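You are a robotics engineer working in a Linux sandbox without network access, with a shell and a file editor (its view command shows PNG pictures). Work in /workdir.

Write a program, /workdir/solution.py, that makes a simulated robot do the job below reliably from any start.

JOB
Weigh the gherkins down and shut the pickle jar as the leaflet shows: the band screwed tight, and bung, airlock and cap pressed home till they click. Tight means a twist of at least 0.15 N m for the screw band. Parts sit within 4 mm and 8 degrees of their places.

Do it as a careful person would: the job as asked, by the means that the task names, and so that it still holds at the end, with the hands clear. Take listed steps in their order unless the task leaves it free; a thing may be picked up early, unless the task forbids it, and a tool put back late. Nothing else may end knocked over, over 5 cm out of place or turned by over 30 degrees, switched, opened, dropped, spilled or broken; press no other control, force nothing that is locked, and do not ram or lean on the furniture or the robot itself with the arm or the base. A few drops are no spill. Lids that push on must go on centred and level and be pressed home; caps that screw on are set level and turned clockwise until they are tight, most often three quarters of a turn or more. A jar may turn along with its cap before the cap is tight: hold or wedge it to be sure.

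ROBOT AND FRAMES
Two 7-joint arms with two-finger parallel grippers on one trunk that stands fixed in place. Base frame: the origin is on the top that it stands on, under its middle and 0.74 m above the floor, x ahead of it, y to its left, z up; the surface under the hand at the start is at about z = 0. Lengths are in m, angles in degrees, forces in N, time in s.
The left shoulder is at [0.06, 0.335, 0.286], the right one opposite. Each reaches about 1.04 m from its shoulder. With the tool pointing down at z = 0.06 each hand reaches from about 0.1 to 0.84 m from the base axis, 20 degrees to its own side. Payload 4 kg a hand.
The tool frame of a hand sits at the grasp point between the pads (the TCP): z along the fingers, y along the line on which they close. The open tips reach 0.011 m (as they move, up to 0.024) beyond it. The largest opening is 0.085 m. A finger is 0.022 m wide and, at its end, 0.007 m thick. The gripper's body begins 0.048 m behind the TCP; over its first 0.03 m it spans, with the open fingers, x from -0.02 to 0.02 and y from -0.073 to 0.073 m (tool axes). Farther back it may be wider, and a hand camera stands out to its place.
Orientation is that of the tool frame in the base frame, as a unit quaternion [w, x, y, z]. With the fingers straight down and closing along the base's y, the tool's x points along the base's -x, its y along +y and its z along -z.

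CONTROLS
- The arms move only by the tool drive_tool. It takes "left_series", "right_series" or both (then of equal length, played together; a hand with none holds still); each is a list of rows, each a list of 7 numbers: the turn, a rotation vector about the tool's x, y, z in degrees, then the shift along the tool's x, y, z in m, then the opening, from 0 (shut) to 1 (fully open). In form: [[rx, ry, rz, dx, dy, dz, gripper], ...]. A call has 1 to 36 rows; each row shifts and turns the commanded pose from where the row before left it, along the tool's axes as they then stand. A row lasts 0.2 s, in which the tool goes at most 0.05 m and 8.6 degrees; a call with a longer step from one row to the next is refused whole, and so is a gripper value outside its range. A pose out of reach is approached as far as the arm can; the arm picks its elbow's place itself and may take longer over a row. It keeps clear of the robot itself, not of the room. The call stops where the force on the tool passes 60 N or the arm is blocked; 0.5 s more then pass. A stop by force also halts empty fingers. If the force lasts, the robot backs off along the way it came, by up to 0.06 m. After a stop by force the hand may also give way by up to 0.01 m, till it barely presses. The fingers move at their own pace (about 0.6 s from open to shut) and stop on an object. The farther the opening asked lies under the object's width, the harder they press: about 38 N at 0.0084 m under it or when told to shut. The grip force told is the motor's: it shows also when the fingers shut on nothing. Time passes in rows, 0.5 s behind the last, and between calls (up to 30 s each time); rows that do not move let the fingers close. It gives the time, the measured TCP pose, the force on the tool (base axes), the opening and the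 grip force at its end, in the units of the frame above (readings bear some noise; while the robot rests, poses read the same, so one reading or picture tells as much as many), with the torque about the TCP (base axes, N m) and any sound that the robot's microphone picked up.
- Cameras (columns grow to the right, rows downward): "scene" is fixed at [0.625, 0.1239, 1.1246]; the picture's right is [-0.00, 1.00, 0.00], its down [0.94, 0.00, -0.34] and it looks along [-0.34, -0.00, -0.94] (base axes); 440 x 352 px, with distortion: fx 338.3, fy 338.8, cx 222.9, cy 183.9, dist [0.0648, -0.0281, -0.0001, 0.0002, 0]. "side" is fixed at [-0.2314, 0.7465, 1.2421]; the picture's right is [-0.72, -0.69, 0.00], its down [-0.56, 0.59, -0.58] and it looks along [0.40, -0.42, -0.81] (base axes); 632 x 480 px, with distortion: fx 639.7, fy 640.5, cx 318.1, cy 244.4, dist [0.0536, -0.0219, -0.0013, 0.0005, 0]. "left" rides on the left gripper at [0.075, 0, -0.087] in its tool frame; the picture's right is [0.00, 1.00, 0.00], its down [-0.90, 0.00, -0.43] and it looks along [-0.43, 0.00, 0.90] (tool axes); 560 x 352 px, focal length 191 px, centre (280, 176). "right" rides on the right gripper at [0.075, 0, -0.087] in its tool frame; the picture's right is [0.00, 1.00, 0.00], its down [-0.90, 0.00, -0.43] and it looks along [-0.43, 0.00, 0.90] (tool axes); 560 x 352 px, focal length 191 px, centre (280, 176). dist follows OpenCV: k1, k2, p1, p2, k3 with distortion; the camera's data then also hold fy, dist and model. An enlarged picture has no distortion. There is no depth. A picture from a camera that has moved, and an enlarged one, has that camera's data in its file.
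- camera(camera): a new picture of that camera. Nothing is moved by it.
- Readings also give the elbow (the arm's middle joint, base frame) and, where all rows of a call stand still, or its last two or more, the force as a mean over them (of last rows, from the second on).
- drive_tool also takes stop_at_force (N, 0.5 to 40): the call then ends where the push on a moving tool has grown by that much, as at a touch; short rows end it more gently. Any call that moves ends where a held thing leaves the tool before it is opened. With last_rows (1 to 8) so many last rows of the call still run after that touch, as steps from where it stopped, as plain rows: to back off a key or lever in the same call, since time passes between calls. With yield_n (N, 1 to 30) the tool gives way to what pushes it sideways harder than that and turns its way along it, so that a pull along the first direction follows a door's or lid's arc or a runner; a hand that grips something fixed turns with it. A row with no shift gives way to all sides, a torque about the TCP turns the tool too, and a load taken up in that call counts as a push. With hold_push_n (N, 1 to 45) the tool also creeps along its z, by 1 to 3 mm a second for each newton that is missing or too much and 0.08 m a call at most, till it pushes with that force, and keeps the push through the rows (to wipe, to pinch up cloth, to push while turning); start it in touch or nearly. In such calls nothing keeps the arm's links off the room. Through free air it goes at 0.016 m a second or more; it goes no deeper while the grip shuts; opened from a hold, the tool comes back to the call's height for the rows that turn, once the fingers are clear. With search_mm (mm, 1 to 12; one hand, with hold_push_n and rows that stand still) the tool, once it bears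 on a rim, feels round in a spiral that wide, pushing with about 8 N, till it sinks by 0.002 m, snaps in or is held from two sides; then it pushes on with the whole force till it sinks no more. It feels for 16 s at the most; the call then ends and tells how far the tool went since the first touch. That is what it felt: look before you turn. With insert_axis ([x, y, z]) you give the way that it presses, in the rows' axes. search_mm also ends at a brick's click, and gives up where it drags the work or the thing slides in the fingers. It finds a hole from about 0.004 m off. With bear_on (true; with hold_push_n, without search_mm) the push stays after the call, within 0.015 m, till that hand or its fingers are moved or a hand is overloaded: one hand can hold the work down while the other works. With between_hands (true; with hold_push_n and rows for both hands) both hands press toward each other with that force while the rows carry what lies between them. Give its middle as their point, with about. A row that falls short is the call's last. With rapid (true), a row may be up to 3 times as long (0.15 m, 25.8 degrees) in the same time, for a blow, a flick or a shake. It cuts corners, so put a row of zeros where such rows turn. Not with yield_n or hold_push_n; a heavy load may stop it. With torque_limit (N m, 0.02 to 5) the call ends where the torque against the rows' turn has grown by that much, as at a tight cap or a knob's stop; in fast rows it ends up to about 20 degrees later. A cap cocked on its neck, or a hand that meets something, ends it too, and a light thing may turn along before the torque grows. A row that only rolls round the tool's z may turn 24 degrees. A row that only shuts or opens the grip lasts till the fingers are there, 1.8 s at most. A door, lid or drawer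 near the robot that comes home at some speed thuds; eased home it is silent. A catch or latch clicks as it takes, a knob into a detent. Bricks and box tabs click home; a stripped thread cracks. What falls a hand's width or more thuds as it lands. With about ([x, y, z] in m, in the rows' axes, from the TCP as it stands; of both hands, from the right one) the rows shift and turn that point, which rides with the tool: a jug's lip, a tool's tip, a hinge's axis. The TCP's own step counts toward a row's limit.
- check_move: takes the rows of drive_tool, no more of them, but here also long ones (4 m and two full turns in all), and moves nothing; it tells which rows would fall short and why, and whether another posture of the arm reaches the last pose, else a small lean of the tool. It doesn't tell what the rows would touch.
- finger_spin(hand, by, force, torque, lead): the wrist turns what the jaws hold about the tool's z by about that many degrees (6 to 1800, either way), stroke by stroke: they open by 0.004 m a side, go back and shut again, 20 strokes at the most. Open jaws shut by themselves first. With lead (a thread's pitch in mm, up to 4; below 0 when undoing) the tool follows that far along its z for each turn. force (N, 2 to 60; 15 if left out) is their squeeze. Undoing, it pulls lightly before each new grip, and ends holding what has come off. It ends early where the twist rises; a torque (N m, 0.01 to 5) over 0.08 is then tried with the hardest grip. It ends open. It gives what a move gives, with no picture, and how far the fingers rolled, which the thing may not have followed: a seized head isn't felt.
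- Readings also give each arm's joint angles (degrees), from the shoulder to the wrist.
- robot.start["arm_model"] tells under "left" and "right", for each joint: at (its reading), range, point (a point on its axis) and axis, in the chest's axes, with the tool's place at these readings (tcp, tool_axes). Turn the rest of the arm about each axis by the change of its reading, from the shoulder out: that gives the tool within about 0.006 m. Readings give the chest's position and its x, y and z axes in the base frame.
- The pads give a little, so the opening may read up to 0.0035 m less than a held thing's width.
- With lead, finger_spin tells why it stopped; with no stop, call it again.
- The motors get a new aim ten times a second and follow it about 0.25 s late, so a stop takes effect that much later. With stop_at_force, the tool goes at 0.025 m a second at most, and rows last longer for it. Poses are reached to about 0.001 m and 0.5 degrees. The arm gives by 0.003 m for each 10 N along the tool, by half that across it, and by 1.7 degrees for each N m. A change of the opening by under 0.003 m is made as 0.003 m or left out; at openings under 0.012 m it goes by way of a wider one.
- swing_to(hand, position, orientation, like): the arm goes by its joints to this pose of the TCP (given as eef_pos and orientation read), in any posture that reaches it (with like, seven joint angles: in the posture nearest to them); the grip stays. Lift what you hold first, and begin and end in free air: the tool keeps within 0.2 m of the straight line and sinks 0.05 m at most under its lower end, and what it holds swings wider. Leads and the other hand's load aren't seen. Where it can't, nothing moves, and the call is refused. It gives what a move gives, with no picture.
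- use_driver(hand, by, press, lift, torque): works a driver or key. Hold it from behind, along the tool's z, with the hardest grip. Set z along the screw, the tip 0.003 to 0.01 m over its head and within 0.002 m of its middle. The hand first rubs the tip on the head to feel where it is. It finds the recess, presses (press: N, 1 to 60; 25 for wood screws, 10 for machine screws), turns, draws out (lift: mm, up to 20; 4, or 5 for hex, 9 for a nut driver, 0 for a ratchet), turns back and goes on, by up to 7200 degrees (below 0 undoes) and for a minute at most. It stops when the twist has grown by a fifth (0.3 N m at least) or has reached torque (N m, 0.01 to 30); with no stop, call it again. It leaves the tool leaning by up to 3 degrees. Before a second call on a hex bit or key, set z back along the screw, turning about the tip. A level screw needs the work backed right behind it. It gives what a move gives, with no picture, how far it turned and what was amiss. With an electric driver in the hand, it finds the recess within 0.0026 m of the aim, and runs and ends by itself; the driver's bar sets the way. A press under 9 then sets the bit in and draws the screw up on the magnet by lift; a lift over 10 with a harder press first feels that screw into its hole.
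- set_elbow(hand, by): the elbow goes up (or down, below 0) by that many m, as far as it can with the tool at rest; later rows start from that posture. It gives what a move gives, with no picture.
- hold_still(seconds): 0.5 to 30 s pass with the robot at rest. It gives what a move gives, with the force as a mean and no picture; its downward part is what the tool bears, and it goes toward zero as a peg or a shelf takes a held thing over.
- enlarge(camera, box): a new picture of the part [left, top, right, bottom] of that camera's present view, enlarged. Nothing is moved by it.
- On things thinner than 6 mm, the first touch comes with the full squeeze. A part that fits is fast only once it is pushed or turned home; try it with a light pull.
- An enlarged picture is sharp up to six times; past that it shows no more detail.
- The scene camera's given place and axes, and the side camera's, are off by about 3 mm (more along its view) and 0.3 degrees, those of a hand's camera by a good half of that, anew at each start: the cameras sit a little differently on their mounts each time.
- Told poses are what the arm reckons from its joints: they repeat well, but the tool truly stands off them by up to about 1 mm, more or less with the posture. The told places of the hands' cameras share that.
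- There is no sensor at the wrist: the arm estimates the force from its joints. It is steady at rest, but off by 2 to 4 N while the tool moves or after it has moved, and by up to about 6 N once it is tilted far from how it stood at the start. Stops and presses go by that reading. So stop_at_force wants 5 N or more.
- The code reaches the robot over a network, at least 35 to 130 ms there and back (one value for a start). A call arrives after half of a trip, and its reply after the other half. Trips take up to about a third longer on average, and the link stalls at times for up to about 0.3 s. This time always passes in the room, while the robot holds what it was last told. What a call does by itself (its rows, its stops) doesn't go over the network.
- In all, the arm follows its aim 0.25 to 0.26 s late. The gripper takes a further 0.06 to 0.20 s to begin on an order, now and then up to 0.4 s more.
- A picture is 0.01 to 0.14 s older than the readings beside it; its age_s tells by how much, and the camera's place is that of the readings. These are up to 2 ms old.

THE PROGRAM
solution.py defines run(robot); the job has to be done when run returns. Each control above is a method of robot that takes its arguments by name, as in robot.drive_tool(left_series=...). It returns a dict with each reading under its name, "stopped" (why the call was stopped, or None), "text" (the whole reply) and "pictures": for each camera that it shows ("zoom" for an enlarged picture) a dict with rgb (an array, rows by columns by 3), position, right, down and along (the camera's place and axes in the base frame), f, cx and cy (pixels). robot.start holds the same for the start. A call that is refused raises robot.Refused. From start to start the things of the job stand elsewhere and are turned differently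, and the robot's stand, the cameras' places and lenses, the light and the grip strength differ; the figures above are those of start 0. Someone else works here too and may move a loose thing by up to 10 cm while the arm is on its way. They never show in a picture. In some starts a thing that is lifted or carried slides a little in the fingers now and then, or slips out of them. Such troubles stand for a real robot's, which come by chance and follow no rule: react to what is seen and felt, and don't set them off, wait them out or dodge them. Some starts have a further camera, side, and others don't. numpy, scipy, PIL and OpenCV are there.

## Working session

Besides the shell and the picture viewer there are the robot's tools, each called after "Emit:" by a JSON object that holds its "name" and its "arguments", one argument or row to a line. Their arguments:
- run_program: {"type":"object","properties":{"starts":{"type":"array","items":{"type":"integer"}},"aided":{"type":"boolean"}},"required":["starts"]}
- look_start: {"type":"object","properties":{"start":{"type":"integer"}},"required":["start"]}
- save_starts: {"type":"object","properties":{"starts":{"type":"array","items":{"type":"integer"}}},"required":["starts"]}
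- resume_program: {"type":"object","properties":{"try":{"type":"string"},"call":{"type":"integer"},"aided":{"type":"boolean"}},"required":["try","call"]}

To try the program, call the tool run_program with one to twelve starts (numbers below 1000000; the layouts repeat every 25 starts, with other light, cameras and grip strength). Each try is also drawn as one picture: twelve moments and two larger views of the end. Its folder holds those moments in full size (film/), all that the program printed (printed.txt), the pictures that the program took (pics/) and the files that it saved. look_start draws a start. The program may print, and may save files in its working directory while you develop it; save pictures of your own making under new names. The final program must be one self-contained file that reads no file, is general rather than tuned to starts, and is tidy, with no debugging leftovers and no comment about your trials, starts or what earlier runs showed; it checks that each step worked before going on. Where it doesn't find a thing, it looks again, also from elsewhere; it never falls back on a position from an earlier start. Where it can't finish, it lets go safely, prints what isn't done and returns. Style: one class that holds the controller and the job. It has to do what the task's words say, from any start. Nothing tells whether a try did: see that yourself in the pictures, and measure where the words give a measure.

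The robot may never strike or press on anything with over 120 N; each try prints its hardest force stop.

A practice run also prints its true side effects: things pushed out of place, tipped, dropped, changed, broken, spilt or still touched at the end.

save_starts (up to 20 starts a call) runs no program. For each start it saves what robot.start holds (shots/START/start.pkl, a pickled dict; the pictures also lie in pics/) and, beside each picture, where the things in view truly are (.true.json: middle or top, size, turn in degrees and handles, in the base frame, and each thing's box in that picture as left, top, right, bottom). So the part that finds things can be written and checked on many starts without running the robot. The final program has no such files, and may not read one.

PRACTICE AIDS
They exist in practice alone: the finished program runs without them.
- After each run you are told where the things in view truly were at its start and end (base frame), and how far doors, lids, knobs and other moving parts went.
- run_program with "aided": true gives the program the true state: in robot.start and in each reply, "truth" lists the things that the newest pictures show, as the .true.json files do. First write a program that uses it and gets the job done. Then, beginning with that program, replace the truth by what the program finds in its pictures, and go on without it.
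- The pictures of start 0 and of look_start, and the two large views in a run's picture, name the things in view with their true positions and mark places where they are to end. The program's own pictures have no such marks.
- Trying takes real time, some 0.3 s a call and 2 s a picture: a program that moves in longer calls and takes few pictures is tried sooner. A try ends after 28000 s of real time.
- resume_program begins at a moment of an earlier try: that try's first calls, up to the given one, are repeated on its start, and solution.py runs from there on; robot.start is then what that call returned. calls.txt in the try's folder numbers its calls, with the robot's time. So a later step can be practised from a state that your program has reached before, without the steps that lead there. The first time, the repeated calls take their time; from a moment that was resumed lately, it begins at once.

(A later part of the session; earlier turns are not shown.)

```bash
cd /workdir; cat src/e_job.py | tail -n +480
```

```text
        grasps = GRASPS[kind_of(name)]
        tools = pose @ grasps.tool
        tools = np.stack([tools, tools @ shift(z=-0.025), tools @ shift(z=-STAND_OFF), shift(z=0.03) @ tools], 1)
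        tips = tip_height(tools[:, 0], grasps.width)
        behind_lip = (name == "seal") & (0.1 < tips) & (tips < SEATS["seal"].entry)
        scraping = (lean(pose) > 20) & (tips < 0.0008)
        choices = []
        for hand in HANDS:
            for width in np.unique(grasps.width):
                costs = np.where((grasps.width == width) & ~behind_lip & ~scraping, grasps.cost, np.inf)
                able, costs = self.easiest(hand, tools, costs, gap=0.001, opening=width + GRASP_ROOM, ignore=name,
                                           fingers=pose[2, 3] < 0.1)
                choices += [(cost, hand, grasp) for grasp, cost in zip(able, costs)]
        return sorted(choices)

    def plan(self, name, choices):
        """Of these ways to take a part, the best that also lets it be fitted, as (cost, hand, grasp)."""
        grasps = GRASPS[kind_of(name)]
        plans = []
        for cost, hand, grasp in [choice for choice in choices if grasps.fits[choice[2]]][:60]:
            if len(plans) >= 12 or (plans and cost > min(plans)[0]):
                break
            _, costs = self.seat_choices(hand, name, np.linalg.inv(grasps.tool[grasp]), grasps.width[grasp])
            plans += [(cost + costs[0], hand, grasp)] if len(costs) else []
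        return min(plans, default=None)

    def pick(self, name):
        """Takes a loose part after a close look; tells whether the grasp lets it be fitted."""
        grasps, doubted, barred, seen, misses = GRASPS[kind_of(name)], [], [], False, 0
        for _ in range(24):
            if name not in self.loose:
                self.search(name, doubted)
            choices = [choice for choice in self.grasp_choices(name, self.loose[name]) if choice[1:] not in barred]
            if (misses or not choices) and self.over_seat(name, self.loose[name]):
                raise InterruptedError(f"the {name} could not be taken off the jar")
            if not choices or misses == 4:
                doubted.append(self.loose[name])
                self.search(name, doubted)
                barred, seen, misses = [], False, 0
                continue
            plan = self.plan(name, choices)
            _, hand, grasp = plan or choices[0]
            goal = self.loose[name] @ grasps.tool[grasp]
            offset = between(self.tool(hand), goal @ shift(z=-STAND_OFF))
            near = seen and np.linalg.norm(offset[:3]) < 0.04 and np.linalg.norm(offset[3:]) < 35
            self.grip(hand, grasps.width[grasp] + GRASP_ROOM if near else FULL_OPENING)
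            if not self.travel(hand, goal @ shift(z=-STAND_OFF)):
                barred.append((hand, grasp))
            elif not near:
                seen = self.measure(hand, name)
                misses = misses if seen else 4
            elif self.take(hand, name, goal, grasps.width[grasp]):
                return plan is not None
            else:
                barred.append((hand, grasp))
                seen, misses = False, misses + 1
        raise RuntimeError(f"the {name} could not be picked up")

    def close_on(self, hand, goal, width, soft=False):
        """Goes down to a grasp and shuts the fingers; backs out and says so unless they hold what was meant."""
        self.move(hand, goal @ shift(z=-0.03), stop_at_force=8)
        if self.feel(hand, goal) < 0.0025:
            self.grip(hand, width - 0.01 if soft else 0)
            narrower = width - self.readings[hand + "_opening"]
            if -0.003 < narrower < (0.0095 if soft else 0.0045) and self.readings[hand + "_gripper_force"] > 1.5:
                return True
            self.grip(hand, width + GRASP_ROOM)
        self.move(hand, goal @ shift(z=-STAND_OFF))
        return False

    def take(self, hand, name, goal, width):
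        """Grasps a loose part and lifts it; tells whether it was there."""
        if not self.close_on(hand, goal, width, soft=name == "bung"):
            return False
        lay = self.loose.pop(name)
        missed = between(self.tool(hand), goal) * [1, 0, 1, 0, 1, 0]
        self.held = SimpleNamespace(hand=hand, name=name, width=width, pose=screw(missed) @ np.linalg.inv(goal) @ lay)
        self.move(hand, shift(z=0.03) @ self.tool(hand), 0.01)
        self.measure_hold()
        return True

    def let_go(self, room):
        """Opens the hand a little and backs it out; gives the pose in which the part was left."""
        hand, kind = self.held.hand, kind_of(self.held.name)
        pose = self.tool(hand) @ self.held.pose
        width, self.held = self.held.width, None
        self.grip(hand, self.readings[hand + "_opening"] - 0.002)
        self.grip(hand, width + room)
        away = self.tool(hand) @ shift(z=-0.05) if kind == "cup" else shift(z=0.05) @ self.tool(hand)
        self.move(hand, away, 0.01)
        return pose

    def free_places(self, rest):
        """Poses in which the held part can be laid on the table, resting in one way, easiest first."""
        hand, kind = self.held.hand, kind_of(self.held.name)
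        spots = np.vstack([circle(shift(*self.built["jar"][:2, 3]), radius) for radius in (0.17, 0.21, 0.25, 0.29)])
        others = cKDTree(np.vstack([apply(pose, CLOUDS[kind_of(other)])[:, :2]
                                    for other, pose in {**self.loose, **self.built}.items()]))
        room = others.query(spots[:, :2])[0] - RADII[kind]
        costs = np.where((room > 0.005) & (spots[:, 0] > 0.14), 300 * np.maximum(0.04 - room, 0), np.inf)
        poses = np.array([shift(*place) @ spin @ rest for place in spots for spin in spins(12)])
        tools = poses @ np.linalg.inv(self.held.pose)
        costs = np.where(tip_height(tools, self.held.width) > -0.004, np.repeat(costs, 12), np.inf)
        order, _ = self.easiest(hand, np.stack([tools, shift(z=0.05) @ tools], 1), costs, gap=0.001,
                                opening=self.held.width + GRASP_ROOM)
        return poses[order]

    def put_aside(self, for_regrasp):
        """Lays the part on a free spot of the table; for a regrasp, on one from which it can be fitted."""
        hand, name, kind = self.held.hand, self.held.name, kind_of(self.held.name)
        for rest, _, _ in RESTS[kind]:
            if lying(rest):
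                self.held.pose = min(self.held.pose @ spins(72), key=lambda hold: (rest @ np.linalg.inv(hold))[2, 2])
            poses = self.free_places(rest)[:80:4]
            plans = [self.plan(name, self.grasp_choices(name, pose)) if for_regrasp else (0,) for pose in poses]
            for _, index in sorted((plan[0], index) for index, plan in enumerate(plans) if plan):
                if self.travel(hand, shift(z=0.05) @ poses[index] @ np.linalg.inv(self.held.pose)):
                    self.measure_hold()
                    goal = poses[index] @ np.linalg.inv(self.held.pose)
                    if self.feel(hand, shift(z=-0.002) @ goal) < 0.009:
                        self.let_go(0.02 if kind == "cup" else GRASP_ROOM)
                        self.loose[name] = poses[index]
                        return
                    self.move(hand, shift(z=0.05) @ goal)
        raise RuntimeError(f"there is no free place for the {name}")

    # ------------------------------------------------------------ fitting

    def foot(self):
        """Height of the held part's foot."""
        return (self.tool(self.held.hand) @ self.held.pose)[2, 3]

    def lower(self, name):
        """Sets the held part into its seat; tells whether it has gone in."""
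        hand, seat = self.held.hand, SEATS[kind_of(name)]
        for aside in ((0, 0), (0, 0), (1, 0), (-0.5, 0.9), (-0.5, -0.9)):
            order, _ = self.seat_choices(hand, name, self.held.pose, self.held.width)
            if not len(order):
                return False

            def tool_at(height):
                offset = shift(aside[0] * MM, aside[1] * MM, height - seat.home)
                return offset @ self.seats(name)[order[0]] @ np.linalg.inv(self.held.pose)

            self.sight_jar(hand, tool_at(seat.entry))
            if not self.travel(hand, tool_at(seat.entry + 0.025)):
                return False
            self.measure_hold()
            self.move(hand, tool_at(seat.entry + 0.012), stop_at_force=10)
            self.settle(hand, tool_at(seat.entry + 0.005))
            touched = self.feel(hand, tool_at(seat.home - 0.004)) > 0.0017
            if name in FELT_IN and seat.landed < self.foot() < seat.entry + 0.002:
                down = -self.tool(hand)[2, :3]
                self.drive(hand, np.zeros((8, 6)), hold_push_n=18, search_mm=3, insert_axis=down.tolist())
                self.ease_off(hand)
            if touched and self.foot() < seat.landed:
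                return True
            self.move(hand, tool_at(seat.entry + 0.025), 0.01)
            self.measure_hold()
        return False

    def inspect(self, hand, name, expected):
        """Looks at a part that was left on the jar; gives its pose, or None if it is not there."""
        kind = kind_of(name)
        self.grip(hand, FULL_OPENING)
        centre = shift(*expected[:2, 3], max(expected[2, 3], 0.172))
        tools = [self.tool(hand)] if lean(self.tool(hand)) > 145 else spins(12) @ TOOL_DOWN
        for distances in ((0.16, 0.19, 0.22), (0.26, 0.3)):
            if self.look_at(hand, centre, 0.066, tools, distances):
                view = self.zoom(hand, circle(centre, 0.066), 0.01)
                if kind not in ("seal", "lid", "band"):
                    self.sight(without(view, [(SHAPES[kind], expected)]), (1, 1, 0.5, 0, 0, 1 * ("band" in self.built)))
                pose, support = self.refine(view, kind, expected, (2, 2, 2, 2, 2, 3 * (kind in ("weight", "band"))))
                if support > LEAST_SUPPORT:
                    return pose
            tools = spins(12) @ TOOL_DOWN
        return None

    def sits(self, name, pose):
        """Whether a part in this pose is level and as deep and as central in its seat as it has to be."""
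        seat = SEATS[kind_of(name)]
        seats = self.seats(name)
        nearest = seats[np.argmax(seats[:, :, 0] @ pose[:, 0])]
        turned = abs(wrap(heading(pose[:, 0]) - heading(nearest[:, 0]))) if kind_of(name) == "weight" else 0
        if name == "seal" and circle(pose, 0.057)[:, 2].max() > seat.home + 0.0023:
            return False
        return apart(pose, nearest) < 0.003 and lean(pose) < 4 and turned < 5 and pose[2, 3] < seat.home + 0.003

    def ease_off(self, hand):
        """Takes up the arm's give after a push from above."""
        up = 0.2 * MM * max(self.force(hand)[2], 0) * self.tool(hand)[2, :3]
        self.drive(hand, [[*up, 0, 0, 0]] * 2)

    def press(self, hand, name, clicks):
        """Presses a push fit with the finger tips, and turns it a little while it will not click.

        Tells whether it has clicked since this count of clicks, and is felt at its proper height.
        """
        face, opening, height, width = PUSH_FITS[name]
        seats = self.seats(name)
        tools = seats @ shift(z=face) @ TOOL_DOWN @ shift(z=-tip_reach(opening))
        order, _ = self.easiest(hand, np.stack([shift(z=0.02) @ tools, tools, tools @ rot(2, 30)], 1),
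                                opening=opening, fingers=False)
        if not len(order) or not self.travel(hand, shift(z=0.025) @ tools[order[0]]):
            return False
        goal = tools[order[0]]
        for attempt in range(13):
            if attempt:
                self.grip(hand, width + GRASP_ROOM)
                if not self.close_on(hand, seats[order[0]] @ pinch(shift(z=height), width, 0), width, name == "bung"):
                    break
                self.move(hand, self.tool(hand) @ rot(2, 30))
                self.grip(hand, width + 0.012)
                self.move(hand, shift(z=0.025) @ goal)
            self.grip(hand, opening)
            self.move(hand, shift(z=0.016) @ goal, stop_at_force=8)
            on_top = 0.0005 < self.feel(hand, shift(z=-0.004) @ goal) < 0.017
            for push in (22, 36):
                if on_top and (push < 30 or self.clicks == clicks):
                    self.drive(hand, np.zeros((8, 6)), hold_push_n=push)
            self.ease_off(hand)
            down = abs(self.tool(hand)[2, 3] - goal[2, 3]) < 0.003
            self.move(hand, shift(z=0.025) @ goal, 0.01)
            if self.clicks > clicks or not on_top:
                return on_top and down
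        return False

    def finish(self, hand, name, left, clicks):
        """Presses a part that was left on the jar home, or looks how it lies; tells whether it is in its place."""
        home = SEATS[kind_of(name)].home
        if name in PUSH_FITS and self.press(hand, name, clicks):
            self.built[name] = self.seats(name)[0]
            return True
        expected = shift(*left[:2, 3], home) @ rot(2, heading(left[:, 0]))
        pose = self.inspect(hand, name, expected)
        if pose is None:
            self.loose[name] = expected
            self.search(name, [])
        elif (name not in PUSH_FITS or self.clicks > clicks) and self.sits(name, pose):
            self.built[name] = shift(*pose[:2, 3], home) @ rot(2, heading(pose[:, 0]))
        else:
            self.loose[name] = pose
        return name in self.built

    def recover(self, name):
        """Finds a part again that has slipped out of the hand; tells whether it has fallen into its place."""
        fallen = self.loose.pop(name)
        hand = min(HANDS, key=lambda side: np.linalg.norm(self.tool(side)[:3, 3] - fallen[:3, 3]))
        if self.tool(hand)[2, 3] < 0.07 or apart(fallen, self.built["jar"]) < 0.1:
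            self.move(hand, shift(z=0.06) @ self.tool(hand), stop_at_force=10)
        if self.over_seat(name, fallen):
            return self.finish(hand, name, fallen, self.clicks)
        self.loose[name] = shift(*fallen[:2, 3])
        self.search(name, [])
        return False

    def try_part(self, name):
        """Picks a part up, sets it in its seat and checks it; tells whether it is in its place."""
        clicks = self.clicks
        if not self.pick(name) or not self.lower(name):
            self.put_aside(for_regrasp=True)
            return False
        hand = self.held.hand
        left = self.let_go(RELEASE_ROOM.get(kind_of(name), 0.012))
        return self.finish(hand, name, left, clicks)

    def fit_part(self, name):
        for _ in range(8):
            try:
                if self.try_part(name):
                    return
            except InterruptedError:
                if self.recover(name):
                    return
        raise RuntimeError(f"the {name} would not go into its place")

    def plan_stroke(self):
        """The hand, the grasp on a lug and the angle of the longest clockwise stroke of the band."""
        grasps = [spin @ pinch(shift(0.062, 0, 0.03) @ flip, 0.012, 0) for spin in spins(2) for flip in spins(2)]
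        strokes = []
        for hand in HANDS:
            gaps = self.clearance(hand, opening=0.03, fingers=False)
            for grasp in grasps:
                tools = self.built["band"] @ rot(2, -np.arange(-10, 240, 10)) @ grasp
                joints = arm_joints(hand, tools)
                able = (joint_room(joints) > 3) & (gaps(joints) > 0.01)
                able &= joint_room(arm_joints(hand, shift(z=STAND_OFF) @ tools)) > 0
                able[1:] &= np.abs(np.diff(joints, axis=0)).max(1) < 60
                angle = 10 * np.argmin(np.r_[able, False]) - 20
                moving = np.abs(self.joints(hand) - PARKED)[:6].max() > 3
                strokes.append((angle + 100 * moving * (angle > 60), angle, hand, grasp))
        return max(strokes, key=lambda stroke: stroke[0])[1:]

    def twist(self, hand, most, lightly, running):
        """Turns the held band clockwise along its thread; gives the angle and whether it became tight.

        Unless lightly, the hand bears down on the band, which holds the jar fast on the table. running gathers
        the torques that the band takes while it runs free.
        """
        centre, start = self.built["band"][:3, 3], self.tool(hand)
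        bearing = {} if lightly else {"hold_push_n": 30}

        def torque():
            arm = self.tool(hand)[:3, 3] - centre
            return np.cross(arm, self.force(hand))[2] + self.readings[hand + "_wrist_torque"][2]

        self.drive(hand, np.zeros((8 if bearing else 1, 6)), **bearing)
        running.append(torque())
        turned, high = 0, 0
        while (turned < most or high) and high < 2:
            angle = 2 if high else 8 if lightly else 5
            sink = BAND_LEAD * angle / 720 * lightly
            step = between(start, shift(z=-sink) @ swivel(centre, -angle / 2) @ start)
            free = self.drive(hand, [step, step], **bearing)
            turned += angle
            high = high + 1 if not free or torque() - np.median(running[-25:]) > TIGHT_TWIST else 0
            running += [] if high else [torque()]
        self.ease_off(hand)
        if high:
            self.move(hand, swivel(centre, 1.5) @ self.tool(hand))
        return (heading(start[:, 1]) - heading(self.tool(hand)[:, 1]) + 20) % 360 - 20, high > 0

    def tighten(self):
        """Screws the band down stroke by stroke until the twist rises, and checks that it has sunk."""
        turned, running = 0, []
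        for _ in range(14):
            most, hand, grasp = self.plan_stroke()
            if most < 20 or not self.travel(hand, shift(z=0.05) @ self.built["band"] @ grasp):
                break
            self.grip(hand, 0.026)
            tight = False
            if self.close_on(hand, self.built["band"] @ grasp, 0.012):
                lightly = turned < 80
                angle, tight = self.twist(hand, min(most, 120) if lightly else most, lightly, running)
                turned += angle
                self.built["band"] = shift(z=-BAND_LEAD * angle / 360) @ self.built["band"] @ rot(2, -angle)
                self.grip(hand, 0.024)
                self.move(hand, shift(z=0.05) @ self.tool(hand), 0.01)
            pose = self.inspect(hand, "band", self.built["band"])
            if pose is None:
                self.sight_jar(hand, self.tool(hand))
                continue
            drift = shift(*(pose - self.built["band"])[:2, 3])
            self.built = {name: drift @ place for name, place in self.built.items()}
            self.built["band"] = shift(*pose[:3, 3]) @ rot(2, heading(pose[:, 0]))
            if tight and not lightly and pose[2, 3] < BAND_DOWN and lean(pose) < 3:
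                return
        raise RuntimeError("the band could not be screwed tight")

    # ------------------------------------------------------------ the whole job

    def work(self):
        for hand in HANDS:
            self.swing(hand, PARKED)
            self.grip(hand, FULL_OPENING)
        self.survey()
        for name in STEPS:
            self.fit_part(name)
            if name == "band":
                self.tighten()
            self.done.append(name)

    def clear_away(self):
        """Lays down what is still held and takes both hands out of the way."""
        if self.held:
            self.put_aside(for_regrasp=False)
        for hand in HANDS:
            self.park(hand)

    def run(self):
        for task in (self.work, self.clear_away):
            try:
                task()
            except (RuntimeError, InterruptedError, self.robot.Refused) as trouble:
                print("Stopped:", trouble)
        left = [name for name in STEPS if name not in self.done]
        print("Not done: " + ", ".join(left) if left else "The gherkins are weighed down and the jar is shut.")


def run(robot):
    PickleJarJob(robot).run()
```

```bash
cd /workdir; cat src/c_parts.py; cat tmp/sm.sh tmp/lg.sh
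```

```text
# ---------------------------------------------------------------- the things
# Every part has its origin under its middle, as it stands when it is fitted;
# a weight has it on the axis of the jar.

LEAFLET_FACE = shift(y=-0.096) @ rot(0, 63)
SHAPES = {
    "jar": mesh(lathe([(60.85, 158), (60.85, 172.1), (52, 172.1), (52, 175.1), (48.8, 175.1), (48.8, 158)]),
                lathe([(0, 124.2), (48.1, 124.2), (48.1, 124.3), (0, 124.3)]), glass=True),
    "grid": mesh(lathe([(0, 0), (47.15, 0), (47.15, 4.3), (7, 4.3), (7, 36), (0, 36)], 1.0)),
    "weight": mesh(half_lathe([(45.2, 0), (45.2, 13.4), (43.3, 15.9)], 8),
                   block(19.4, 28.6, -15.5, 15.5, 15.9, 31.5)),
    "seal": mesh(lathe([(56, 0), (60.85, 0), (60.85, 3.5), (52.7, 3.5), (52.7, 0), (56, 0)], 0.3)),
    "lid": mesh(lathe([(8.2, 5), (8.2, 0), (47, 0), (47, 9.2), (60.55, 9.2), (60.55, 13.3), (16.8, 13.3), (16.8, 25),
                       (8.2, 25), (8.2, 5)], 0.25)),
    "band": mesh(lathe([(63, 10), (63, 0), (65.75, 0), (65.75, 26), (51.8, 26), (51.8, 23), (63, 23), (63, 10)], 0.8),
                 block(50, 73.4, -5.8, 5.8, 26, 46, 1.1), block(-73.4, -50, -5.8, 5.8, 26, 46, 1.1)),
    "bung": mesh(lathe([(4.8, 10), (4.8, 0), (6.7, 0), (8, 4), (8, 13), (13.95, 13), (13.95, 21.6), (6.1, 21.6),
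                        (4.8, 20.9), (4.8, 10)])),
    "cup": mesh(lathe([(0, 0), (3.9, 0), (3.9, 17), (16.8, 17), (16.8, 51), (20.4, 51), (20.4, 53), (16.8, 53),
                       (16.8, 61.6), (14.8, 61.6), (14.8, 20), (0, 20)])),
    "float": mesh(lathe([(0, 0), (10.45, 0), (10.45, 29), (5.95, 29), (5.95, 43.9), (0, 43.9)], 0.85)),
    "cap": mesh(lathe([(0, 20), (17.8, 20), (17.8, 0), (20.7, 0), (20.7, 22.4), (0, 22.4)], 0.55)),
    "cross": mesh(block(-70, 70, -7, 7, 0, 12), block(-7, 7, -70, 70, 0, 12)),
    "rack": mesh(block(-60, 60, -28, 28, 0, 20)),
    "leaflet": mesh(apply(LEAFLET_FACE, block(-210, 210, 0, 297, -1, 0))),
}
PAD = [(-10.9, -26.3), (10.9, -26.3), (10.9, 6.6), (9.6, 9.6), (6.6, 10.9), (-6.6, 10.9), (-9.6, 9.6), (-10.9, 6.6)]
OPEN_PADS = mesh(*(apply(rot(2, side) @ rot(0, 90), prism(PAD, *layer))
                   for side in (0, 180) for layer in ((42.54, 44.07), (44.07, 49.18))))
BRINE = mesh(lathe([(0, 124), (48, 124), (48, 125), (0, 125)]))
LEAFLET_BODY = mesh(apply(LEAFLET_FACE, block(-218, 218, -8, 305, -1, 6)), block(-218, 218, 30, 105, 0, 260),
                    block(-218, 218, -96, 105, 0, 1))
JAR_BODY = mesh(lathe([(70, 0), (70, 140), (61, 158), (61, 172), (52, 175), (49, 175), (49, 125), (0, 125)]))
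BODIES = {**SHAPES, "jar": JAR_BODY, "leaflet": LEAFLET_BODY}
MASKS = {**BODIES, "leaflet": mesh(apply(LEAFLET_FACE, block(-218, 218, 30, 305, -1, 6)))}
CLOUDS = {kind: cloud(shape, 0.013 if kind == "leaflet" else 0.007) for kind, shape in BODIES.items()}
MIDDLES = {kind: (shape.corners.min(0) + shape.corners.max(0)) / 2 for kind, shape in BODIES.items()}
RADII = {kind: np.linalg.norm(shape.corners - MIDDLES[kind], axis=1).max() for kind, shape in BODIES.items()}

# Log of red over green, of blue over green and of brightness over the picture's; spread of the first two, of the last.
COLOURS = {
    "jar": (0.0, -0.6, -0.05, 0.22, 0.6), "grid": (0.0, -0.04, 0.35, 0.09, 0.3),
    "weight": (0.03, -0.03, -0.25, 0.07, 0.5), "seal": (0.76, -0.6, 0.3, 0.25, 0.7),
    "lid": (0.05, -0.1, 0.35, 0.09, 0.3), "band": (-0.5, -0.47, -0.3, 0.2, 0.8),
    "bung": (0.04, -0.02, -1.0, 0.12, 0.4), "cup": (-0.05, 0.0, 0.1, 0.06, 0.4),
    "float": (0.23, -1.05, 0.1, 0.3, 0.7), "cap": (0.98, -0.15, 0.2, 0.26, 0.7),
    "cross": (0.3, -0.43, 0.1, 0.15, 0.6), "rack": (0.28, -0.42, 0.1, 0.15, 0.6),
    "leaflet": (0.07, -0.12, 0.25, 0.08, 0.4),
}


def tipped(kind, angle):
    """Pose of a part that lies on the table, tipped over by an angle, with its middle over the origin."""
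    pose = rot(1, angle) @ shift(*-MIDDLES[kind])
    return shift(z=-apply(pose, SHAPES[kind].corners)[:, 2].min()) @ pose


def lying(pose):
    return 20 < lean(pose) < 160


# The ways in which a thing comes to rest, the usual one first: its pose, the height of its outline and the
# period of its turn.
UPRIGHT = np.eye(4)
RESTS = {
    "jar": [(UPRIGHT, 0.1245, 0)], "grid": [(UPRIGHT, 0.003, 0)], "weight": [(shift(x=-0.024), 0.011, 360)],
    "seal": [(UPRIGHT, 0.003, 0)], "lid": [(UPRIGHT, 0.012, 0)], "band": [(UPRIGHT, 0.024, 180)],
    "bung": [(UPRIGHT, 0.019, 0), (tipped("bung", 61), 0.013, 360), (tipped("bung", 90), 0.014, 360),
             (tipped("bung", 180), 0.007, 0)],
    "cup": [(tipped("cup", 84.2), 0.018, 360)],
    "float": [(UPRIGHT, 0.022, 0), (tipped("float", 90), 0.0105, 360)],
    "cap": [(UPRIGHT, 0.018, 0), (tipped("cap", 90), 0.02, 360), (tipped("cap", 180), 0.018, 0)],
    "cross": [(UPRIGHT, 0.01, 90)], "rack": [(UPRIGHT, 0.018, 180)],
}

# The leaflet's steps. For each kind of part: what it is centred on, the heights of its foot where it first
# meets the jar, where it can be let go at the latest and where it is home, and the most that the tool may lean.
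STEPS = ("grid", "weight 1", "weight 2", "seal", "lid", "band", "bung", "cup", "float", "cap")
SEATS = {kind: SimpleNamespace(on=on, entry=entry * MM, landed=landed * MM, home=home * MM, lean=most)
         for kind, (on, entry, landed, home, most) in {
             "grid": ("jar", 175, 129, 126, 20), "weight": ("grid", 175, 133, 130, 15),
             "seal": ("jar", 175, 177.5, 172, 20), "lid": ("jar", 176, 171, 168, 30),
             "band": ("lid", 181, 168.5, 165, 30), "bung": ("lid", 193, 186, 180, 80),
             "cup": ("bung", 202.5, 194, 186, 85), "float": ("bung", 248, 223, 213, 80),
             "cap": ("bung", 248, 244, 239.5, 80)}.items()}

# How much wider than a part the fingers open to leave it on the jar, where that differs from the usual.
RELEASE_ROOM = {"weight": 0.004, "seal": 0.005, "float": 0.005, "cup": 0.02}

# Push fits: the height of the face to press on, the opening that sets the finger tips on it, and the height
# and the width at which the part can be turned.
PUSH_FITS = {"bung": (0.022, 0.0, 0.015, 0.028), "cup": (0.062, 0.026, 0.0545, 0.034), "cap": (0.023, 0.0, 0.01, 0.042)}

# Parts that are felt into their places if they come down on the rim.
FELT_IN = ("lid", "bung", "cup", "cap")

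# The band's thread: its lead, the height under which the band is down, and the rise in twist that means tight.
BAND_LEAD, BAND_DOWN, TIGHT_TWIST = 0.006, 0.161, 0.45


def kind_of(name):
    return name.split()[0]


def middles_apart(kind, a, b):
    return apart(a @ shift(*MIDDLES[kind]), b @ shift(*MIDDLES[kind]))


def pinch(place, width, tilt):
    """Tool pose that has the lowest corners of the pads at a place, closes along its y and leans by tilt."""
    corner = 0.0066 * np.clip(tilt / 30, -1, 1)
    rise = 0.0043 + (0.0066 - abs(corner)) * abs(np.sin(np.radians(tilt)))
    return place @ shift(z=rise) @ rot(1, tilt) @ TOOL_DOWN @ shift(x=corner, z=0.0043 - tip_reach(width))


def cup_grasps():
    """Grasps across the body of the lying cup; those that lean from its stem serve only to lay it elsewhere."""
    ways = [(tilt, roll, 0.009) for tilt in range(40, 135, 5) for roll in (0, -10, 10)]
    for tilt, roll, depth in ways + [(tilt, roll, 0.004) for tilt in (75, 90, 105) for roll in (-23, 23)]:
        under_flange = 0.051 - (0.011 + depth * np.cos(np.radians(tilt))) / np.sin(np.radians(tilt))
        place = rot(2, roll) @ shift(z=under_flange if tilt < 90 else 0.034)
        tool = place @ rot(1, -tilt) @ TOOL_DOWN @ shift(z=depth - tip_reach(0.034))
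        for turn in (0, 180):
            yield tool @ rot(2, turn), 0.034, 0.15 * abs(tilt - 55) + 0.3 * abs(roll) + turn / 18, tilt < 90


def pinch_grasps(kind):
    """Pinches at any lean; those of endless cost serve only to lay the part elsewhere."""
    places = {
        "grid": [(spin @ shift(z=0.016), 0.014, 0) for spin in spins()],
        "weight": [(shift(0.018, 0, 0.0175) @ spin, 0.032, 0) for spin in spins(2)]
        + [(shift(0.024, 0, 0.0175) @ rot(2, turn), 0.010, np.inf) for turn in (90, 270)],
        "seal": [(spin @ shift(0.057, 0, height) @ rot(2, turn), 0.009, cost) for spin in spins()
                 for turn in (90, 270) for height, cost in ((-0.0003, 0), (0.0009, 5))],
        "lid": [(spin @ shift(z=0.0155), 0.034, 0) for spin in spins()],
        "band": [(spin @ shift(0.062, 0, 0.029) @ rot(2, turn), width, cost) for spin in spins(2)
                 for turn, width, cost in ((0, 0.012, 0), (180, 0.012, 0), (90, 0.024, 3), (270, 0.024, 3))]
        + [(spin @ shift(0.059, 0, 0.012) @ rot(2, turn), 0.014, np.inf)
           for spin in spins() if abs(spin[1, 0]) > 0.4 for turn in (90, 270)],
        "bung": [(spin @ shift(z=0.0135), 0.028, 0) for spin in spins()],
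        "float": [(spin @ shift(aside, 0, 0.033), 0.012, 4000 * abs(aside)) for spin in spins()
                  for aside in (0, -0.0025, 0.0025)],
        "cap": [(spin @ shift(z=0.008), 0.042, 0) for spin in spins()],
    }
    steepest = max(SEATS[kind].lean, 55)
    for place, width, cost in places[kind]:
        for tilt in range(-steepest, steepest + 1, 5):
            tool = pinch(place, width, tilt)
            against_rim = kind == "weight" and tool[0, 2] < -0.01
            fits = cost < np.inf and abs(tilt) <= SEATS[kind].lean and not against_rim
            yield tool, width, min(cost, 5) + 0.3 * abs(tilt), fits
    if len(RESTS[kind]) > 1:
        height, width = {"bung": (0.02, 0.028), "float": (0.022, 0.021), "cap": (0.018, 0.042)}[kind]
        for spin in spins():
            for tilt in (45, 50, 55, 70, 90):
                for side in (-1, 1):
                    yield pinch(spin @ shift(z=height) @ rot(0, 180), width, side * tilt), width, 30, False


def fingers_pass(kind, tool, width):
    """Whether the open fingers come to a grasp without meeting the part itself."""
    x, y, z = apply(np.linalg.inv(tool), CLOUDS[kind]).T
    beside, behind = np.abs(y) - (width + GRASP_ROOM) / 2, tip_reach(width + GRASP_ROOM) - z
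    return not np.any((np.abs(x) < 0.013) & (behind > 0.004) & (-0.002 < beside) & (beside < 0.016))


def list_grasps(kind):
    """The ways to hold a part: tool poses in its frame, widths, costs, and whether it can be fitted so."""
    grasps = [grasp for grasp in (cup_grasps() if kind == "cup" else pinch_grasps(kind))
              if fingers_pass(kind, *grasp[:2])]
    return SimpleNamespace(**dict(zip(("tool", "width", "cost", "fits"), map(np.array, zip(*grasps)))))


GRASPS = {kind: list_grasps(kind) for kind in SEATS}


def tube(radius, length):
    return mesh(lathe([(0, 0), *((radius, z) for z in np.linspace(0, length, 8)), (0, length)])[:, ::4])


def hand_model(tool, opening):
    """The fingers and the palm, a little too large."""
    tip, half = tip_reach(opening) / MM, opening / MM / 2
    skins = [block(-24, 24, -62, 62, -90, -46)]
    for side in (rot(2, 0), rot(2, 180)):
        skins += [apply(side, skin) for skin in (
            block(-12, 12, half - 0.3, half + 8.5, tip - 39, tip + 1),
            block(-15, 15, half + 4, half + 15, tip - 50, tip - 6),
            block(-21, 21, half * 0.6 + 3, half + 30, -50, tip - 38))]
    return [(mesh(*skins), tool)]


def arm_model(hand, joints):
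    """The foot and the links of an arm."""
    elbow, wrist, _ = arm_frames(hand, joints)
    return [(tube(53, 340), shift(*SHOULDER[hand][:2])), (tube(60, 440), elbow @ rot(0, 180)),
            (tube(56, 340), wrist @ rot(0, 180))]


POST = [(tube(56, 110), np.eye(4)), (tube(32, 900), shift(x=0.01) @ rot(1, -14))]

# Places of the hand cameras for a look over the table: x, y to the hand's own side, z, and the forward lean.
SURVEYS = ([(0.24, 0.2, 0.46, 0), (0.44, 0.24, 0.5, 25)], [(0.3, 0.38, 0.46, 3), (0.52, 0.06, 0.5, 30)],
           [(0.3, 0.04, 0.5, -5), (0.46, 0.34, 0.52, 15)])
SEARCH_ORDER = ("jar", "band", "seal", "cap", "rack", "cross", "lid", "grid", "bung", "float", "weight 1", "weight 2",
                "cup")
LEAST_SCORE = {**dict.fromkeys(RESTS, 0.33), "cross": 0.18, "float": 0.15, "cup": 0.2}
LEAST_SUPPORT = 0.45
STAND_OFF = 0.075
#!/bin/bash
# short log: only the unusual
for r in "$@"; do echo "== $r"; grep -v "   \. \|   c \|   f v" /workdir/runs/$r/log.txt | grep -v "{ search\|{ recover\|= recover.*False\|= calib.*True\|= survey\|= plan\|= sight -> True\|= feel\|= close_on.*True\|= measure_hold\|= measure .*True\|= sits.*True\|= pick.*True\|= lower.*True\|= fit_part\|{ pick\|{ lower\|= inspect.*-> (\|{ twist\|{ press\|= press.*True\|heard: snap\|{ tighten\|= tighten\|NO ROUTE 0.03" | cut -c1-170 | awk '/{ fit_part/{printf "%s:%s%s ",$1,$4,$5; n=1; next} /= twist/{printf "%s ",$6; n=1; next} {if(n)print ""; n=0; print}'; done
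#!/bin/bash
# lg.sh run from to [all]
if [ -n "$4" ]; then awk -v a=$2 -v b=$3 '$1>=a && $1<=b' /workdir/runs/$1/log.txt | cut -c1-190
else awk -v a=$2 -v b=$3 '$1>=a && $1<=b' /workdir/runs/$1/log.txt | grep -v "   \. \|   c \|   f v" | cut -c1-190; fi
```

```bash
cd /workdir; tmp/sm.sh 043_start{37,38,40,36,5,26,27,31,32,28,29}
```

```text
== 043_start37
44:grid 77:weight1 109:weight2 139:seal 
 150    SLIP drive_tool the seal slipped out of the hand ['(227.6,334.9,516.5 y-37 t159.9)', '(258.7,-441.6,47.1 y16 t172.0)']
 156    = search seal -> None (250.0,-382.0,0.0 y0 t0.0)
189:lid 224:band (119.9,False) (230,False) (21.41,True) 364:bung 416:cup 458:float 494:cap 
 534  END ['grid', 'weight 1', 'weight 2', 'seal', 'lid', 'band', 'bung', 'cup', 'float', 'cap'] t 790.4 cpu 53.695007348
== 043_start38
44:grid 
  55    = close_on right -> False 
93:weight1 
 105   = pick weight 1 -> False 
 105   { put_aside
 115   = put_aside -> None 
149:weight2 181:seal 215:lid 250:band (119.3,False) (229.8,False) (25.11,True) 394:bung 
 420      >> drive_tool ['the right tool went since the first touch: [-0.0001, 0.0006, -0.0039]', 'stopped in row 8 (right hand): it sank and bears again, or is held from
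433:cup 474:float 508:cap 
 550  END ['grid', 'weight 1', 'weight 2', 'seal', 'lid', 'band', 'bung', 'cup', 'float', 'cap'] t 884.1 cpu 54.379048173
== 043_start40
44:grid 78:weight1 112:weight2 146:seal 178:lid 213:band (119.9,False) (170.5,False) (81.05,True) 351:bung 
 379      >> drive_tool ['the left tool went since the first touch: [0.0003, 0.0009, -0.006]', 'stopped in row 8 (left hand): it sank and bears again, or is held from two
 397      >> drive_tool ['the left tool went since the first touch: [0.0021, -0.0013, -0.0051]', 'stopped in row 8 (left hand): it sank and bears again, or is held from t
409:cup 446:float 477:cap 
 519  END ['grid', 'weight 1', 'weight 2', 'seal', 'lid', 'band', 'bung', 'cup', 'float', 'cap'] t 787.8 cpu 52.681617868000004
== 043_start36
62:grid 
 116    = search grid -> None (520.0,38.0,0.0 y0 t0.0)
149:weight1 182:weight2 212:seal 246:lid 281:band (120,False) (170.8,False) (80.55,True) 420:bung 
 449      >> drive_tool ['the left tool went since the first touch: [0.0011, -0.0018, -0.0007]', 'stopped in row 8 (left hand): it sank and bears again, or is held from t
491:cup 530:float 565:cap 
 605  END ['grid', 'weight 1', 'weight 2', 'seal', 'lid', 'band', 'bung', 'cup', 'float', 'cap'] t 939.7 cpu 81.03093153
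== 043_start5
26:grid 58:weight1 91:weight2 124:seal 
 162   = sits seal -> False 
 178    SLIP swing_to the seal slipped out of the hand ['(227.3,335.4,516.8 y-37 t159.9)', '(256.4,-36.7,227.9 y60 t179.3)']
 202    = search seal -> None (394.0,-160.0,0.0 y0 t0.0)
 213    = close_on right -> False 
 229    = close_on right -> False 
 242    SLIP swing_to the seal slipped out of the hand ['(227.7,334.8,517.0 y26 t159.8)', '(450.0,-175.0,72.3 y74 t168.8)']
 247    = search seal -> None (418.0,-136.0,0.0 y0 t0.0)
 258    = close_on right -> False 
291:lid 323:band 
 341    = search band -> None (444.0,-362.0,0.0 y84 t0.0)
(119.3,False) (230.4,False) (26.31,True) 481:bung 
 541      >> drive_tool ['the left tool went since the first touch: [0.0049, 0.0016, -0.0099]', 'stopped in row 8 (left hand): it sank and bears again, or is held from tw
555:cup 
 588      >> swing_to ['heard: pop']
595:float 631:cap 
 668  END ['grid', 'weight 1', 'weight 2', 'seal', 'lid', 'band', 'bung', 'cup', 'float', 'cap'] t 961.3 cpu 57.886357513
== 043_start26
44:grid 77:weight1 111:weight2 142:seal 176:lid 211:band (119.9,False) (170.3,False) (81.52,True) 352:bung 
 380      >> drive_tool ['the left tool went since the first touch: [0.0001, -0.0002, -0.0049]', 'stopped in row 8 (left hand): it sank and bears again, or is held from t
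392:cup 432:float 467:cap 
 508  END ['grid', 'weight 1', 'weight 2', 'seal', 'lid', 'band', 'bung', 'cup', 'float', 'cap'] t 761.5 cpu 52.318372144
== 043_start27
44:grid 78:weight1 112:weight2 
 123    = close_on left -> False 
 127    = measure left weight 2 -> False (309.9,419.4,-0.0 y-105 t0.1)T(287,463,16 f0 y-109 t0) T(339,-22,146 f130 y91 t0)
 132    = search weight 2 -> None (298.5,488.4,0.0 y-111 t0.0)
164:seal 194:lid 229:band (120.5,False) (220.2,False) (36.32,True) 370:bung 
 395      >> drive_tool ['the right tool went since the first touch: [-0.0027, -0.0022, -0.0054]', 'stopped in row 8 (right hand): it sank and bears again, or is held fro
407:cup 448:float 484:cap 
 523  END ['grid', 'weight 1', 'weight 2', 'seal', 'lid', 'band', 'bung', 'cup', 'float', 'cap'] t 769.0 cpu 54.525388346
== 043_start31
44:grid 77:weight1 111:weight2 144:seal 
 158    SLIP swing_to the seal slipped out of the hand ['(227.8,335.1,517.2 y53 t159.9)', '(726.4,-129.6,97.2 y-33 t173.8)']
 163    = search seal -> None (762.0,-100.0,0.0 y0 t0.0)
198:lid 233:band 
 247    SLIP swing_to the band slipped out of the hand ['(701.5,90.3,204.4 y-8 t159.1)', '(227.8,-335.4,517.2 y-16 t160.0)']
 252    = search band -> None (692.0,100.0,0.0 y174 t0.0)
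(119.7,False) (230.5,False) (20.6,True) 389:bung 442:cup 
 481      >> drive_tool ['stopped in row 3 (left hand): the held thing left the tool; the commanded pose is now the measured one']
481:float 516:cap 
 553  END ['grid', 'weight 1', 'weight 2', 'seal', 'lid', 'band', 'bung', 'cup', 'float', 'cap'] t 856.5 cpu 55.098696607
== 043_start32
44:grid 
  56    = close_on right -> False 
93:weight1 127:weight2 161:seal 195:lid 230:band (119.3,False) (230.3,False) (25.25,True) 371:bung 438:cup 
 478   = press left cup -> False 
482:float 514:cap 
 553  END ['grid', 'weight 1', 'weight 2', 'seal', 'lid', 'band', 'bung', 'cup', 'float', 'cap'] t 827.6 cpu 56.482878209
== 043_start28
62:grid 95:weight1 129:weight2 162:seal 197:lid 230:band (120.2,False) (232.7,False) (16.28,True) 371:bung 438:cup 477:float 511:cap 
 551  END ['grid', 'weight 1', 'weight 2', 'seal', 'lid', 'band', 'bung', 'cup', 'float', 'cap'] t 877.0 cpu 77.127104696
== 043_start29
44:grid 77:weight1 110:weight2 145:seal 179:lid 213:band 
 226   = pick band -> False 
 226   { put_aside
 233   = put_aside -> None 
(120.2,False) (229.4,False) (30.29,True) 376:bung 
 405      >> drive_tool ['the left tool went since the first touch: [-0.001, -0.0004, -0.0022]', 'stopped in row 8 (left hand): it sank and bears again, or is held from t
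 421      >> drive_tool ['the left tool went since the first touch: [0.0044, -0.0014, -0.0024]', 'stopped in row 8 (left hand): it sank and bears again, or is held from t
 439      >> drive_tool ['the left tool went since the first touch: [-0.0016, -0.0004, -0.002]']
 457      >> drive_tool ['the left tool went since the first touch: [-0.0025, -0.0006, -0.0039]', 'stopped in row 8 (left hand): it sank and bears again, or is held from 
515:cup 554:float 589:cap 
 628  END ['grid', 'weight 1', 'weight 2', 'seal', 'lid', 'band', 'bung', 'cup', 'float', 'cap'] t 991.2 cpu 97.35394247800001
```

```bash
cd /workdir; tmp/lg.sh 043_start35 380 532 | head -120; cat dev/wrap.py
```

```text
 380   = inspect right band -> (292.5,-38.0,158.6 y25 t0.5) T(293,-38,181 f158 y24 t0)
 380  = tighten -> None 
 380  { fit_part bung
 380   { pick bung
 380    = plan bung -> (21.84,left,404) 
 385    = measure left bung -> True (149.2,324.1,-0.1 y-0 t0.1)T(149,324,11 f0 y69 t0)
 385    = plan bung -> (20.9,left,403) 
 389     = feel left -> 0.001063 
 390    = close_on left -> True 
 393    = measure_hold -> None bung(149.3,325.4,29.6 y-0 t0.1)T(149,325,41 f30 y67 t1)
 393   = pick bung -> True 
 393   { lower bung
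 397    = sight -> True (293.2,-38.8,0.0 y-1 t0.0)T(293,-38,88 f0 y-102 t0)
 400    = measure_hold -> None bung(295.0,-38.4,218.4 y30 t2.0)T(294,-38,229 f218 y97 t1)
 408    = feel left -> 0.01479 (294.2,-39.1,190.7 y30 t0.2)
 409      >> drive_tool ['the left tool went since the first touch: [0.0022, -0.0012, -0.0047]', 'stopped in row 8 (left hand): it sank and bears again, or is held from two sides; the comman
 413    = measure_hold -> None bung(301.2,-34.7,220.4 y30 t2.1)T(294,-38,229 f218 y98 t1)
 416    = sight -> True (293.5,-38.8,0.0 y-1 t0.0)T(293,-38,88 f0 y-102 t0)
 419    = measure_hold -> None bung(295.1,-38.3,218.0 y30 t0.2)T(288,-42,227 f216 y97 t1)
 423    = feel left -> 0.01842 (294.9,-38.0,194.4 y30 t0.2)
 424      >> drive_tool ['the left tool went since the first touch: [0.0059, 0.0019, -0.0062]', 'stopped in row 8 (left hand): it sank and bears again, or is held from two sides; the command
 428    = measure_hold -> None bung(294.9,-38.5,218.3 y30 t0.5)T(288,-42,228 f217 y97 t1)
 431    = sight -> True (293.4,-38.8,0.0 y-1 t0.0)T(293,-38,88 f0 y-103 t0)
 434    = measure_hold -> None bung(295.2,-38.4,218.2 y30 t0.2)T(288,-42,227 f216 y98 t0)
 441    = feel left -> 0.01824 (296.3,-39.0,194.2 y30 t0.3)
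 442      >> drive_tool ['the left tool went since the first touch: [0.0044, 0.0022, -0.0059]', 'stopped in row 8 (left hand): it sank and bears again, or is held from two sides; the command
 446    = measure_hold -> None bung(296.3,-37.4,218.4 y30 t1.5)T(289,-41,227 f216 y97 t1)
 449    = sight -> True (293.5,-39.1,0.0 y-1 t0.0)T(293,-38,88 f0 y-102 t0)
 452    = measure_hold -> None bung(294.8,-37.3,217.8 y30 t0.2)T(288,-41,227 f216 y97 t1)
 459    = feel left -> 0.01851 (294.6,-37.8,194.5 y30 t0.2)
 460      >> drive_tool ['the left tool went since the first touch: [0.0064, 0.0019, -0.0061]', 'stopped in row 8 (left hand): it sank and bears again, or is held from two sides; the command
 464    = measure_hold -> None bung(294.2,-37.1,218.1 y30 t0.4)T(287,-41,227 f216 y97 t1)
 467    = sight -> True (293.4,-39.3,0.0 y-1 t0.0)T(293,-38,88 f0 y-102 t0)
 470    = measure_hold -> None bung(294.7,-39.7,217.9 y30 t0.3)T(288,-43,228 f216 y97 t0)
 477    = feel left -> 0.0178 (293.8,-38.9,193.8 y30 t0.3)
 478      >> drive_tool ['the left tool went since the first touch: [0.0066, 0.0026, -0.0063]', 'stopped in row 8 (left hand): it sank and bears again, or is held from two sides; the command
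 482    = measure_hold -> None bung(294.0,-39.8,218.6 y30 t0.8)T(287,-43,228 f217 y97 t2)
 482   = lower bung -> False 
 482   { put_aside
 482    = plan bung -> (5.651,left,377) 
 482    = plan bung -> (8.485,right,643) 
 482    = plan bung -> (8.485,right,775) 
 482    = plan bung -> (8.485,right,577) 
 482    = plan bung -> (7.196,left,277) 
 482    = plan bung -> (9.779,left,243) 
 482    = plan bung -> (5.653,right,49) 
 482    = plan bung -> (10.53,right,445) 
 482    = plan bung -> (4.575,right,511) 
 482    = plan bung -> (11.06,right,709) 
 482    = plan bung -> (4.993,right,48) 
 482    = plan bung -> (4.124,left,246) 
 482    = plan bung -> (5.787,right,511) 
 482    = plan bung -> (11.06,right,49) 
 482    = plan bung -> (3.83,left,82) 
 482    = plan bung -> (1.346,right,16) 
 482    = plan bung -> (7.196,left,673) 
 482    = plan bung -> (4.506,right,410) 
 482    = plan bung -> (2.747,left,181) 
 482    = plan bung -> (1.286,right,16) 
 487    = measure_hold -> None bung(438.1,-124.9,51.0 y-150 t0.4)T(445,-121,60 f49 y-83 t1)
 489    = feel left -> 0.004126 (440.0,-123.4,2.0 y-150 t0.4)
 492   = put_aside -> None 
 492   { pick bung
 492    = plan bung -> (1.286,right,16) 
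 497    = measure right bung -> True (446.7,-119.9,-0.0 y-150 t0.1)T(447,-120,11 f0 y-82 t0)
 497    = plan bung -> (0.6154,right,49) 
 501     = feel right -> 0.00117 
 502    = close_on right -> True 
 505    = measure_hold -> None bung(446.4,-119.5,28.9 y-150 t0.1)T(447,-119,40 f29 y-81 t1)
 505   = pick bung -> True 
 505   { lower bung
 509    = sight -> True (291.6,-39.3,0.0 y-0 t0.0)T(293,-38,88 f0 y-102 t0)
 512    = measure_hold -> None bung(291.9,-40.2,217.6 y-150 t0.2)T(293,-40,229 f218 y-81 t1)
 519    = feel right -> 0.0123 (292.3,-39.8,188.3 y-150 t0.2)
 520      >> drive_tool ['the right tool went since the first touch: [0.0004, -0.0013, -0.0048]', 'stopped in row 8 (right hand): it sank and bears again, or is held from two sides; the comm
 521   = lower bung -> True 
 524   { press right bung 0
 529    = feel right -> 0.008062 
 530      >> drive_tool ['heard: snap']
 532   = press right bung -> True 
 532  = fit_part bung -> None 
 532  { fit_part cup
 532   { pick cup
 532    = plan cup -> (9.381,left,18) 


# ======== DEV ONLY
import sys, json, time, traceback, pickle
from PIL import Image
_out=sys.stdout; _log=open('log.txt','w',buffering=1)
np.set_printoptions(precision=1,suppress=True,linewidth=200)
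J=PickleJarJob; D=SimpleNamespace(n=0,pic=0,truth={},job=None,depth=0,t0=time.process_time(),start={})
NAMES={'pressing grid':'grid','rubber seal':'seal','jar lid':'lid','screw band':'band','rubber bung':'bung','airlock cup':'cup','airlock float':'float','airlock cap':'cap','seal holder':'cross','airlock holder':'rack','pickle jar':'jar','leaflet':'leaflet','marble weight':'weight'}
def L(*a): print(f"{D.n:4d}",' '*D.depth,*a,file=_log)
def P(p): return 'None' if p is None else f"({p[0,3]*1e3:.1f},{p[1,3]*1e3:.1f},{p[2,3]*1e3:.1f} y{heading(p[:,0]):.0f} t{lean(p):.1f})"
def TR(k): return ' '.join(f"T({t['centre'][0]*1e3:.0f},{t['centre'][1]*1e3:.0f},{t['centre'][2]*1e3:.0f} f{t['foot_top_z'][0]*1e3:.0f} y{t['yaw']:.0f} t{t['tilt']})" for t in D.truth.get(k,[]))
def F(x):
    if isinstance(x,np.ndarray) and x.shape==(4,4): return P(x)
    if isinstance(x,(float,np.floating)): return f"{x:.4g}"
    if isinstance(x,tuple): return '('+','.join(map(F,x))+')'
    if isinstance(x,(str,int,bool,np.bool_,np.integer,type(None))): return str(x)
    return '.'
_call=J.call
def call(s,control,**a):
    D.job=s
    try: r=_call(s,control,**a)
    except s.robot.Refused as e: D.n+=1; L('REFUSED',control,str(e)[:200]); raise
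    except InterruptedError as e: D.n+=1; L('SLIP',control,str(e),[P(s.tool(h)) for h in HANDS]); raise
    D.n+=1
    if r.get('truth') and control in('enlarge','camera'):
        D.truth={}
        for t in r['truth']: D.truth.setdefault(NAMES[t['name']],[]).append(t)
    ex=[l[:150] for l in r['text'].split('\n') if not l.startswith(('left','right','chest','t:','taken','stopped in row')) and 'of its own' not in l and control!='enlarge']
    if r['stopped'] and 'as much as was asked' not in r['stopped']: ex.append(r['stopped'][:200])
    if ex: L('  >>',control,ex)
    if control=='enlarge':
        D.pic=D.n; pic=r['pictures']['zoom']; Image.fromarray(pic['rgb']).save(f'v{D.n}.png',compress_level=1)
        json.dump({**{k:(v.tolist() if hasattr(v,'tolist') else v) for k,v in pic.items() if k!='rgb'},'tool':{h:s.tool(h).tolist() for h in HANDS},'q':{h:s.joints(h).tolist() for h in HANDS},'w':{h:s.readings[h+'_opening'] for h in HANDS},'cal':s.camera_error.get(a['camera'],np.eye(4)).tolist(),'camera':a['camera'],'truth':r.get('truth'),'held':s.held and [s.held.name,s.held.pose.tolist()],'built':{k:v.tolist() for k,v in s.built.items()},'loose':{k:v.tolist() for k,v in s.loose.items()}},open(f'v{D.n}.json','w'))
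    if control in('drive_tool','swing_to'):
        h=a.get('hand') or [k for k in a if k.endswith('series')][0][:-7]
        L('   .',control[:5],h[0],P(s.tool(h)),'F',s.force(h),'w%.1f/%.0f'%(s.readings[h+'_opening']*1e3,s.readings[h+'_gripper_force']),'STOP' if r['stopped'] else '',np.round(s.joints(h)).astype(int) if control=='swing_to' else 'Mz%.2f'%s.readings[h+'_wrist_torque'][2])
    return r
J.call=call
_fit=fit
def fit(views,model,frame,doubt):
    m,su=_fit(views,model,frame,doubt); L('   f v%d'%D.pic,[float(d) for d in doubt],'su %.2f'%su,between(frame,m@frame)*[1e3,1e3,1e3,1,1,1]); return m,su
def hook(name,after=None):
    f=getattr(J,name)
    def g(s,*a,**k):
        if name in('fit_part','tighten','recover'): pickle.dump({k:v for k,v in vars(s).items() if k not in('robot','readings','work')},open(f'state{D.n}.pkl','wb'))
        if name in('fit_part','pick','lower','search','put_aside','press','tighten','twist','recover'): L('{',name,*map(F,a))
        D.depth+=1
        try: r=f(s,*a,**k)
        finally: D.depth-=1
        L('=',name,*[x for x in a if isinstance(x,str)],'->',F(r),after(s,*a) if after else ''); return r
    setattr(J,name,g)
for n in('fit_part','pick','lower','put_aside','press','tighten','twist','close_on','calibrate','plan','sits','recover'): hook(n)
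hook('survey',lambda s:' '.join(k+P(v) for k,v in {**s.built,**s.loose}.items()))
hook('search',lambda s,n,w:P(s.loose[n]))
hook('measure',lambda s,h,n:P(s.loose[n])+TR(kind_of(n)))
hook('measure_hold',lambda s:s.held.name+P(s.tool(s.held.hand)@s.held.pose)+TR(kind_of(s.held.name)))
hook('sight',lambda s,*a:P(s.built['jar'])+TR('jar'))
hook('inspect',lambda s,h,n,e:TR(kind_of(n)))
hook('feel',lambda s,*a,**k:P(s.tool(s.held.hand)@s.held.pose) if s.held else '')
_cand=J.candidates
def cand(s,views,name,*a):
    r=_cand(s,views,name,*a); L('   c',name,[(round(sc,2),np.round(p[:2,3]*1e3).tolist()) for sc,p in r[:2]]); return r
J.candidates=cand
_route=J.route
def route(s,h,q,room):
    r=_route(s,h,q,room)
    if r is None: L('NO ROUTE',room,h,s.joints(h),q,s.clearance(h)(np.array([s.joints(h),q]))*1e3)
    return r
J.route=route
def run(robot):
    job=J(robot)
    try: job.run()
    except Exception: traceback.print_exc(file=_log); print(traceback.format_exc()[-500:])
    L('END',job.done,'t',job.readings['t'],'cpu',time.process_time()-D.t0)
```

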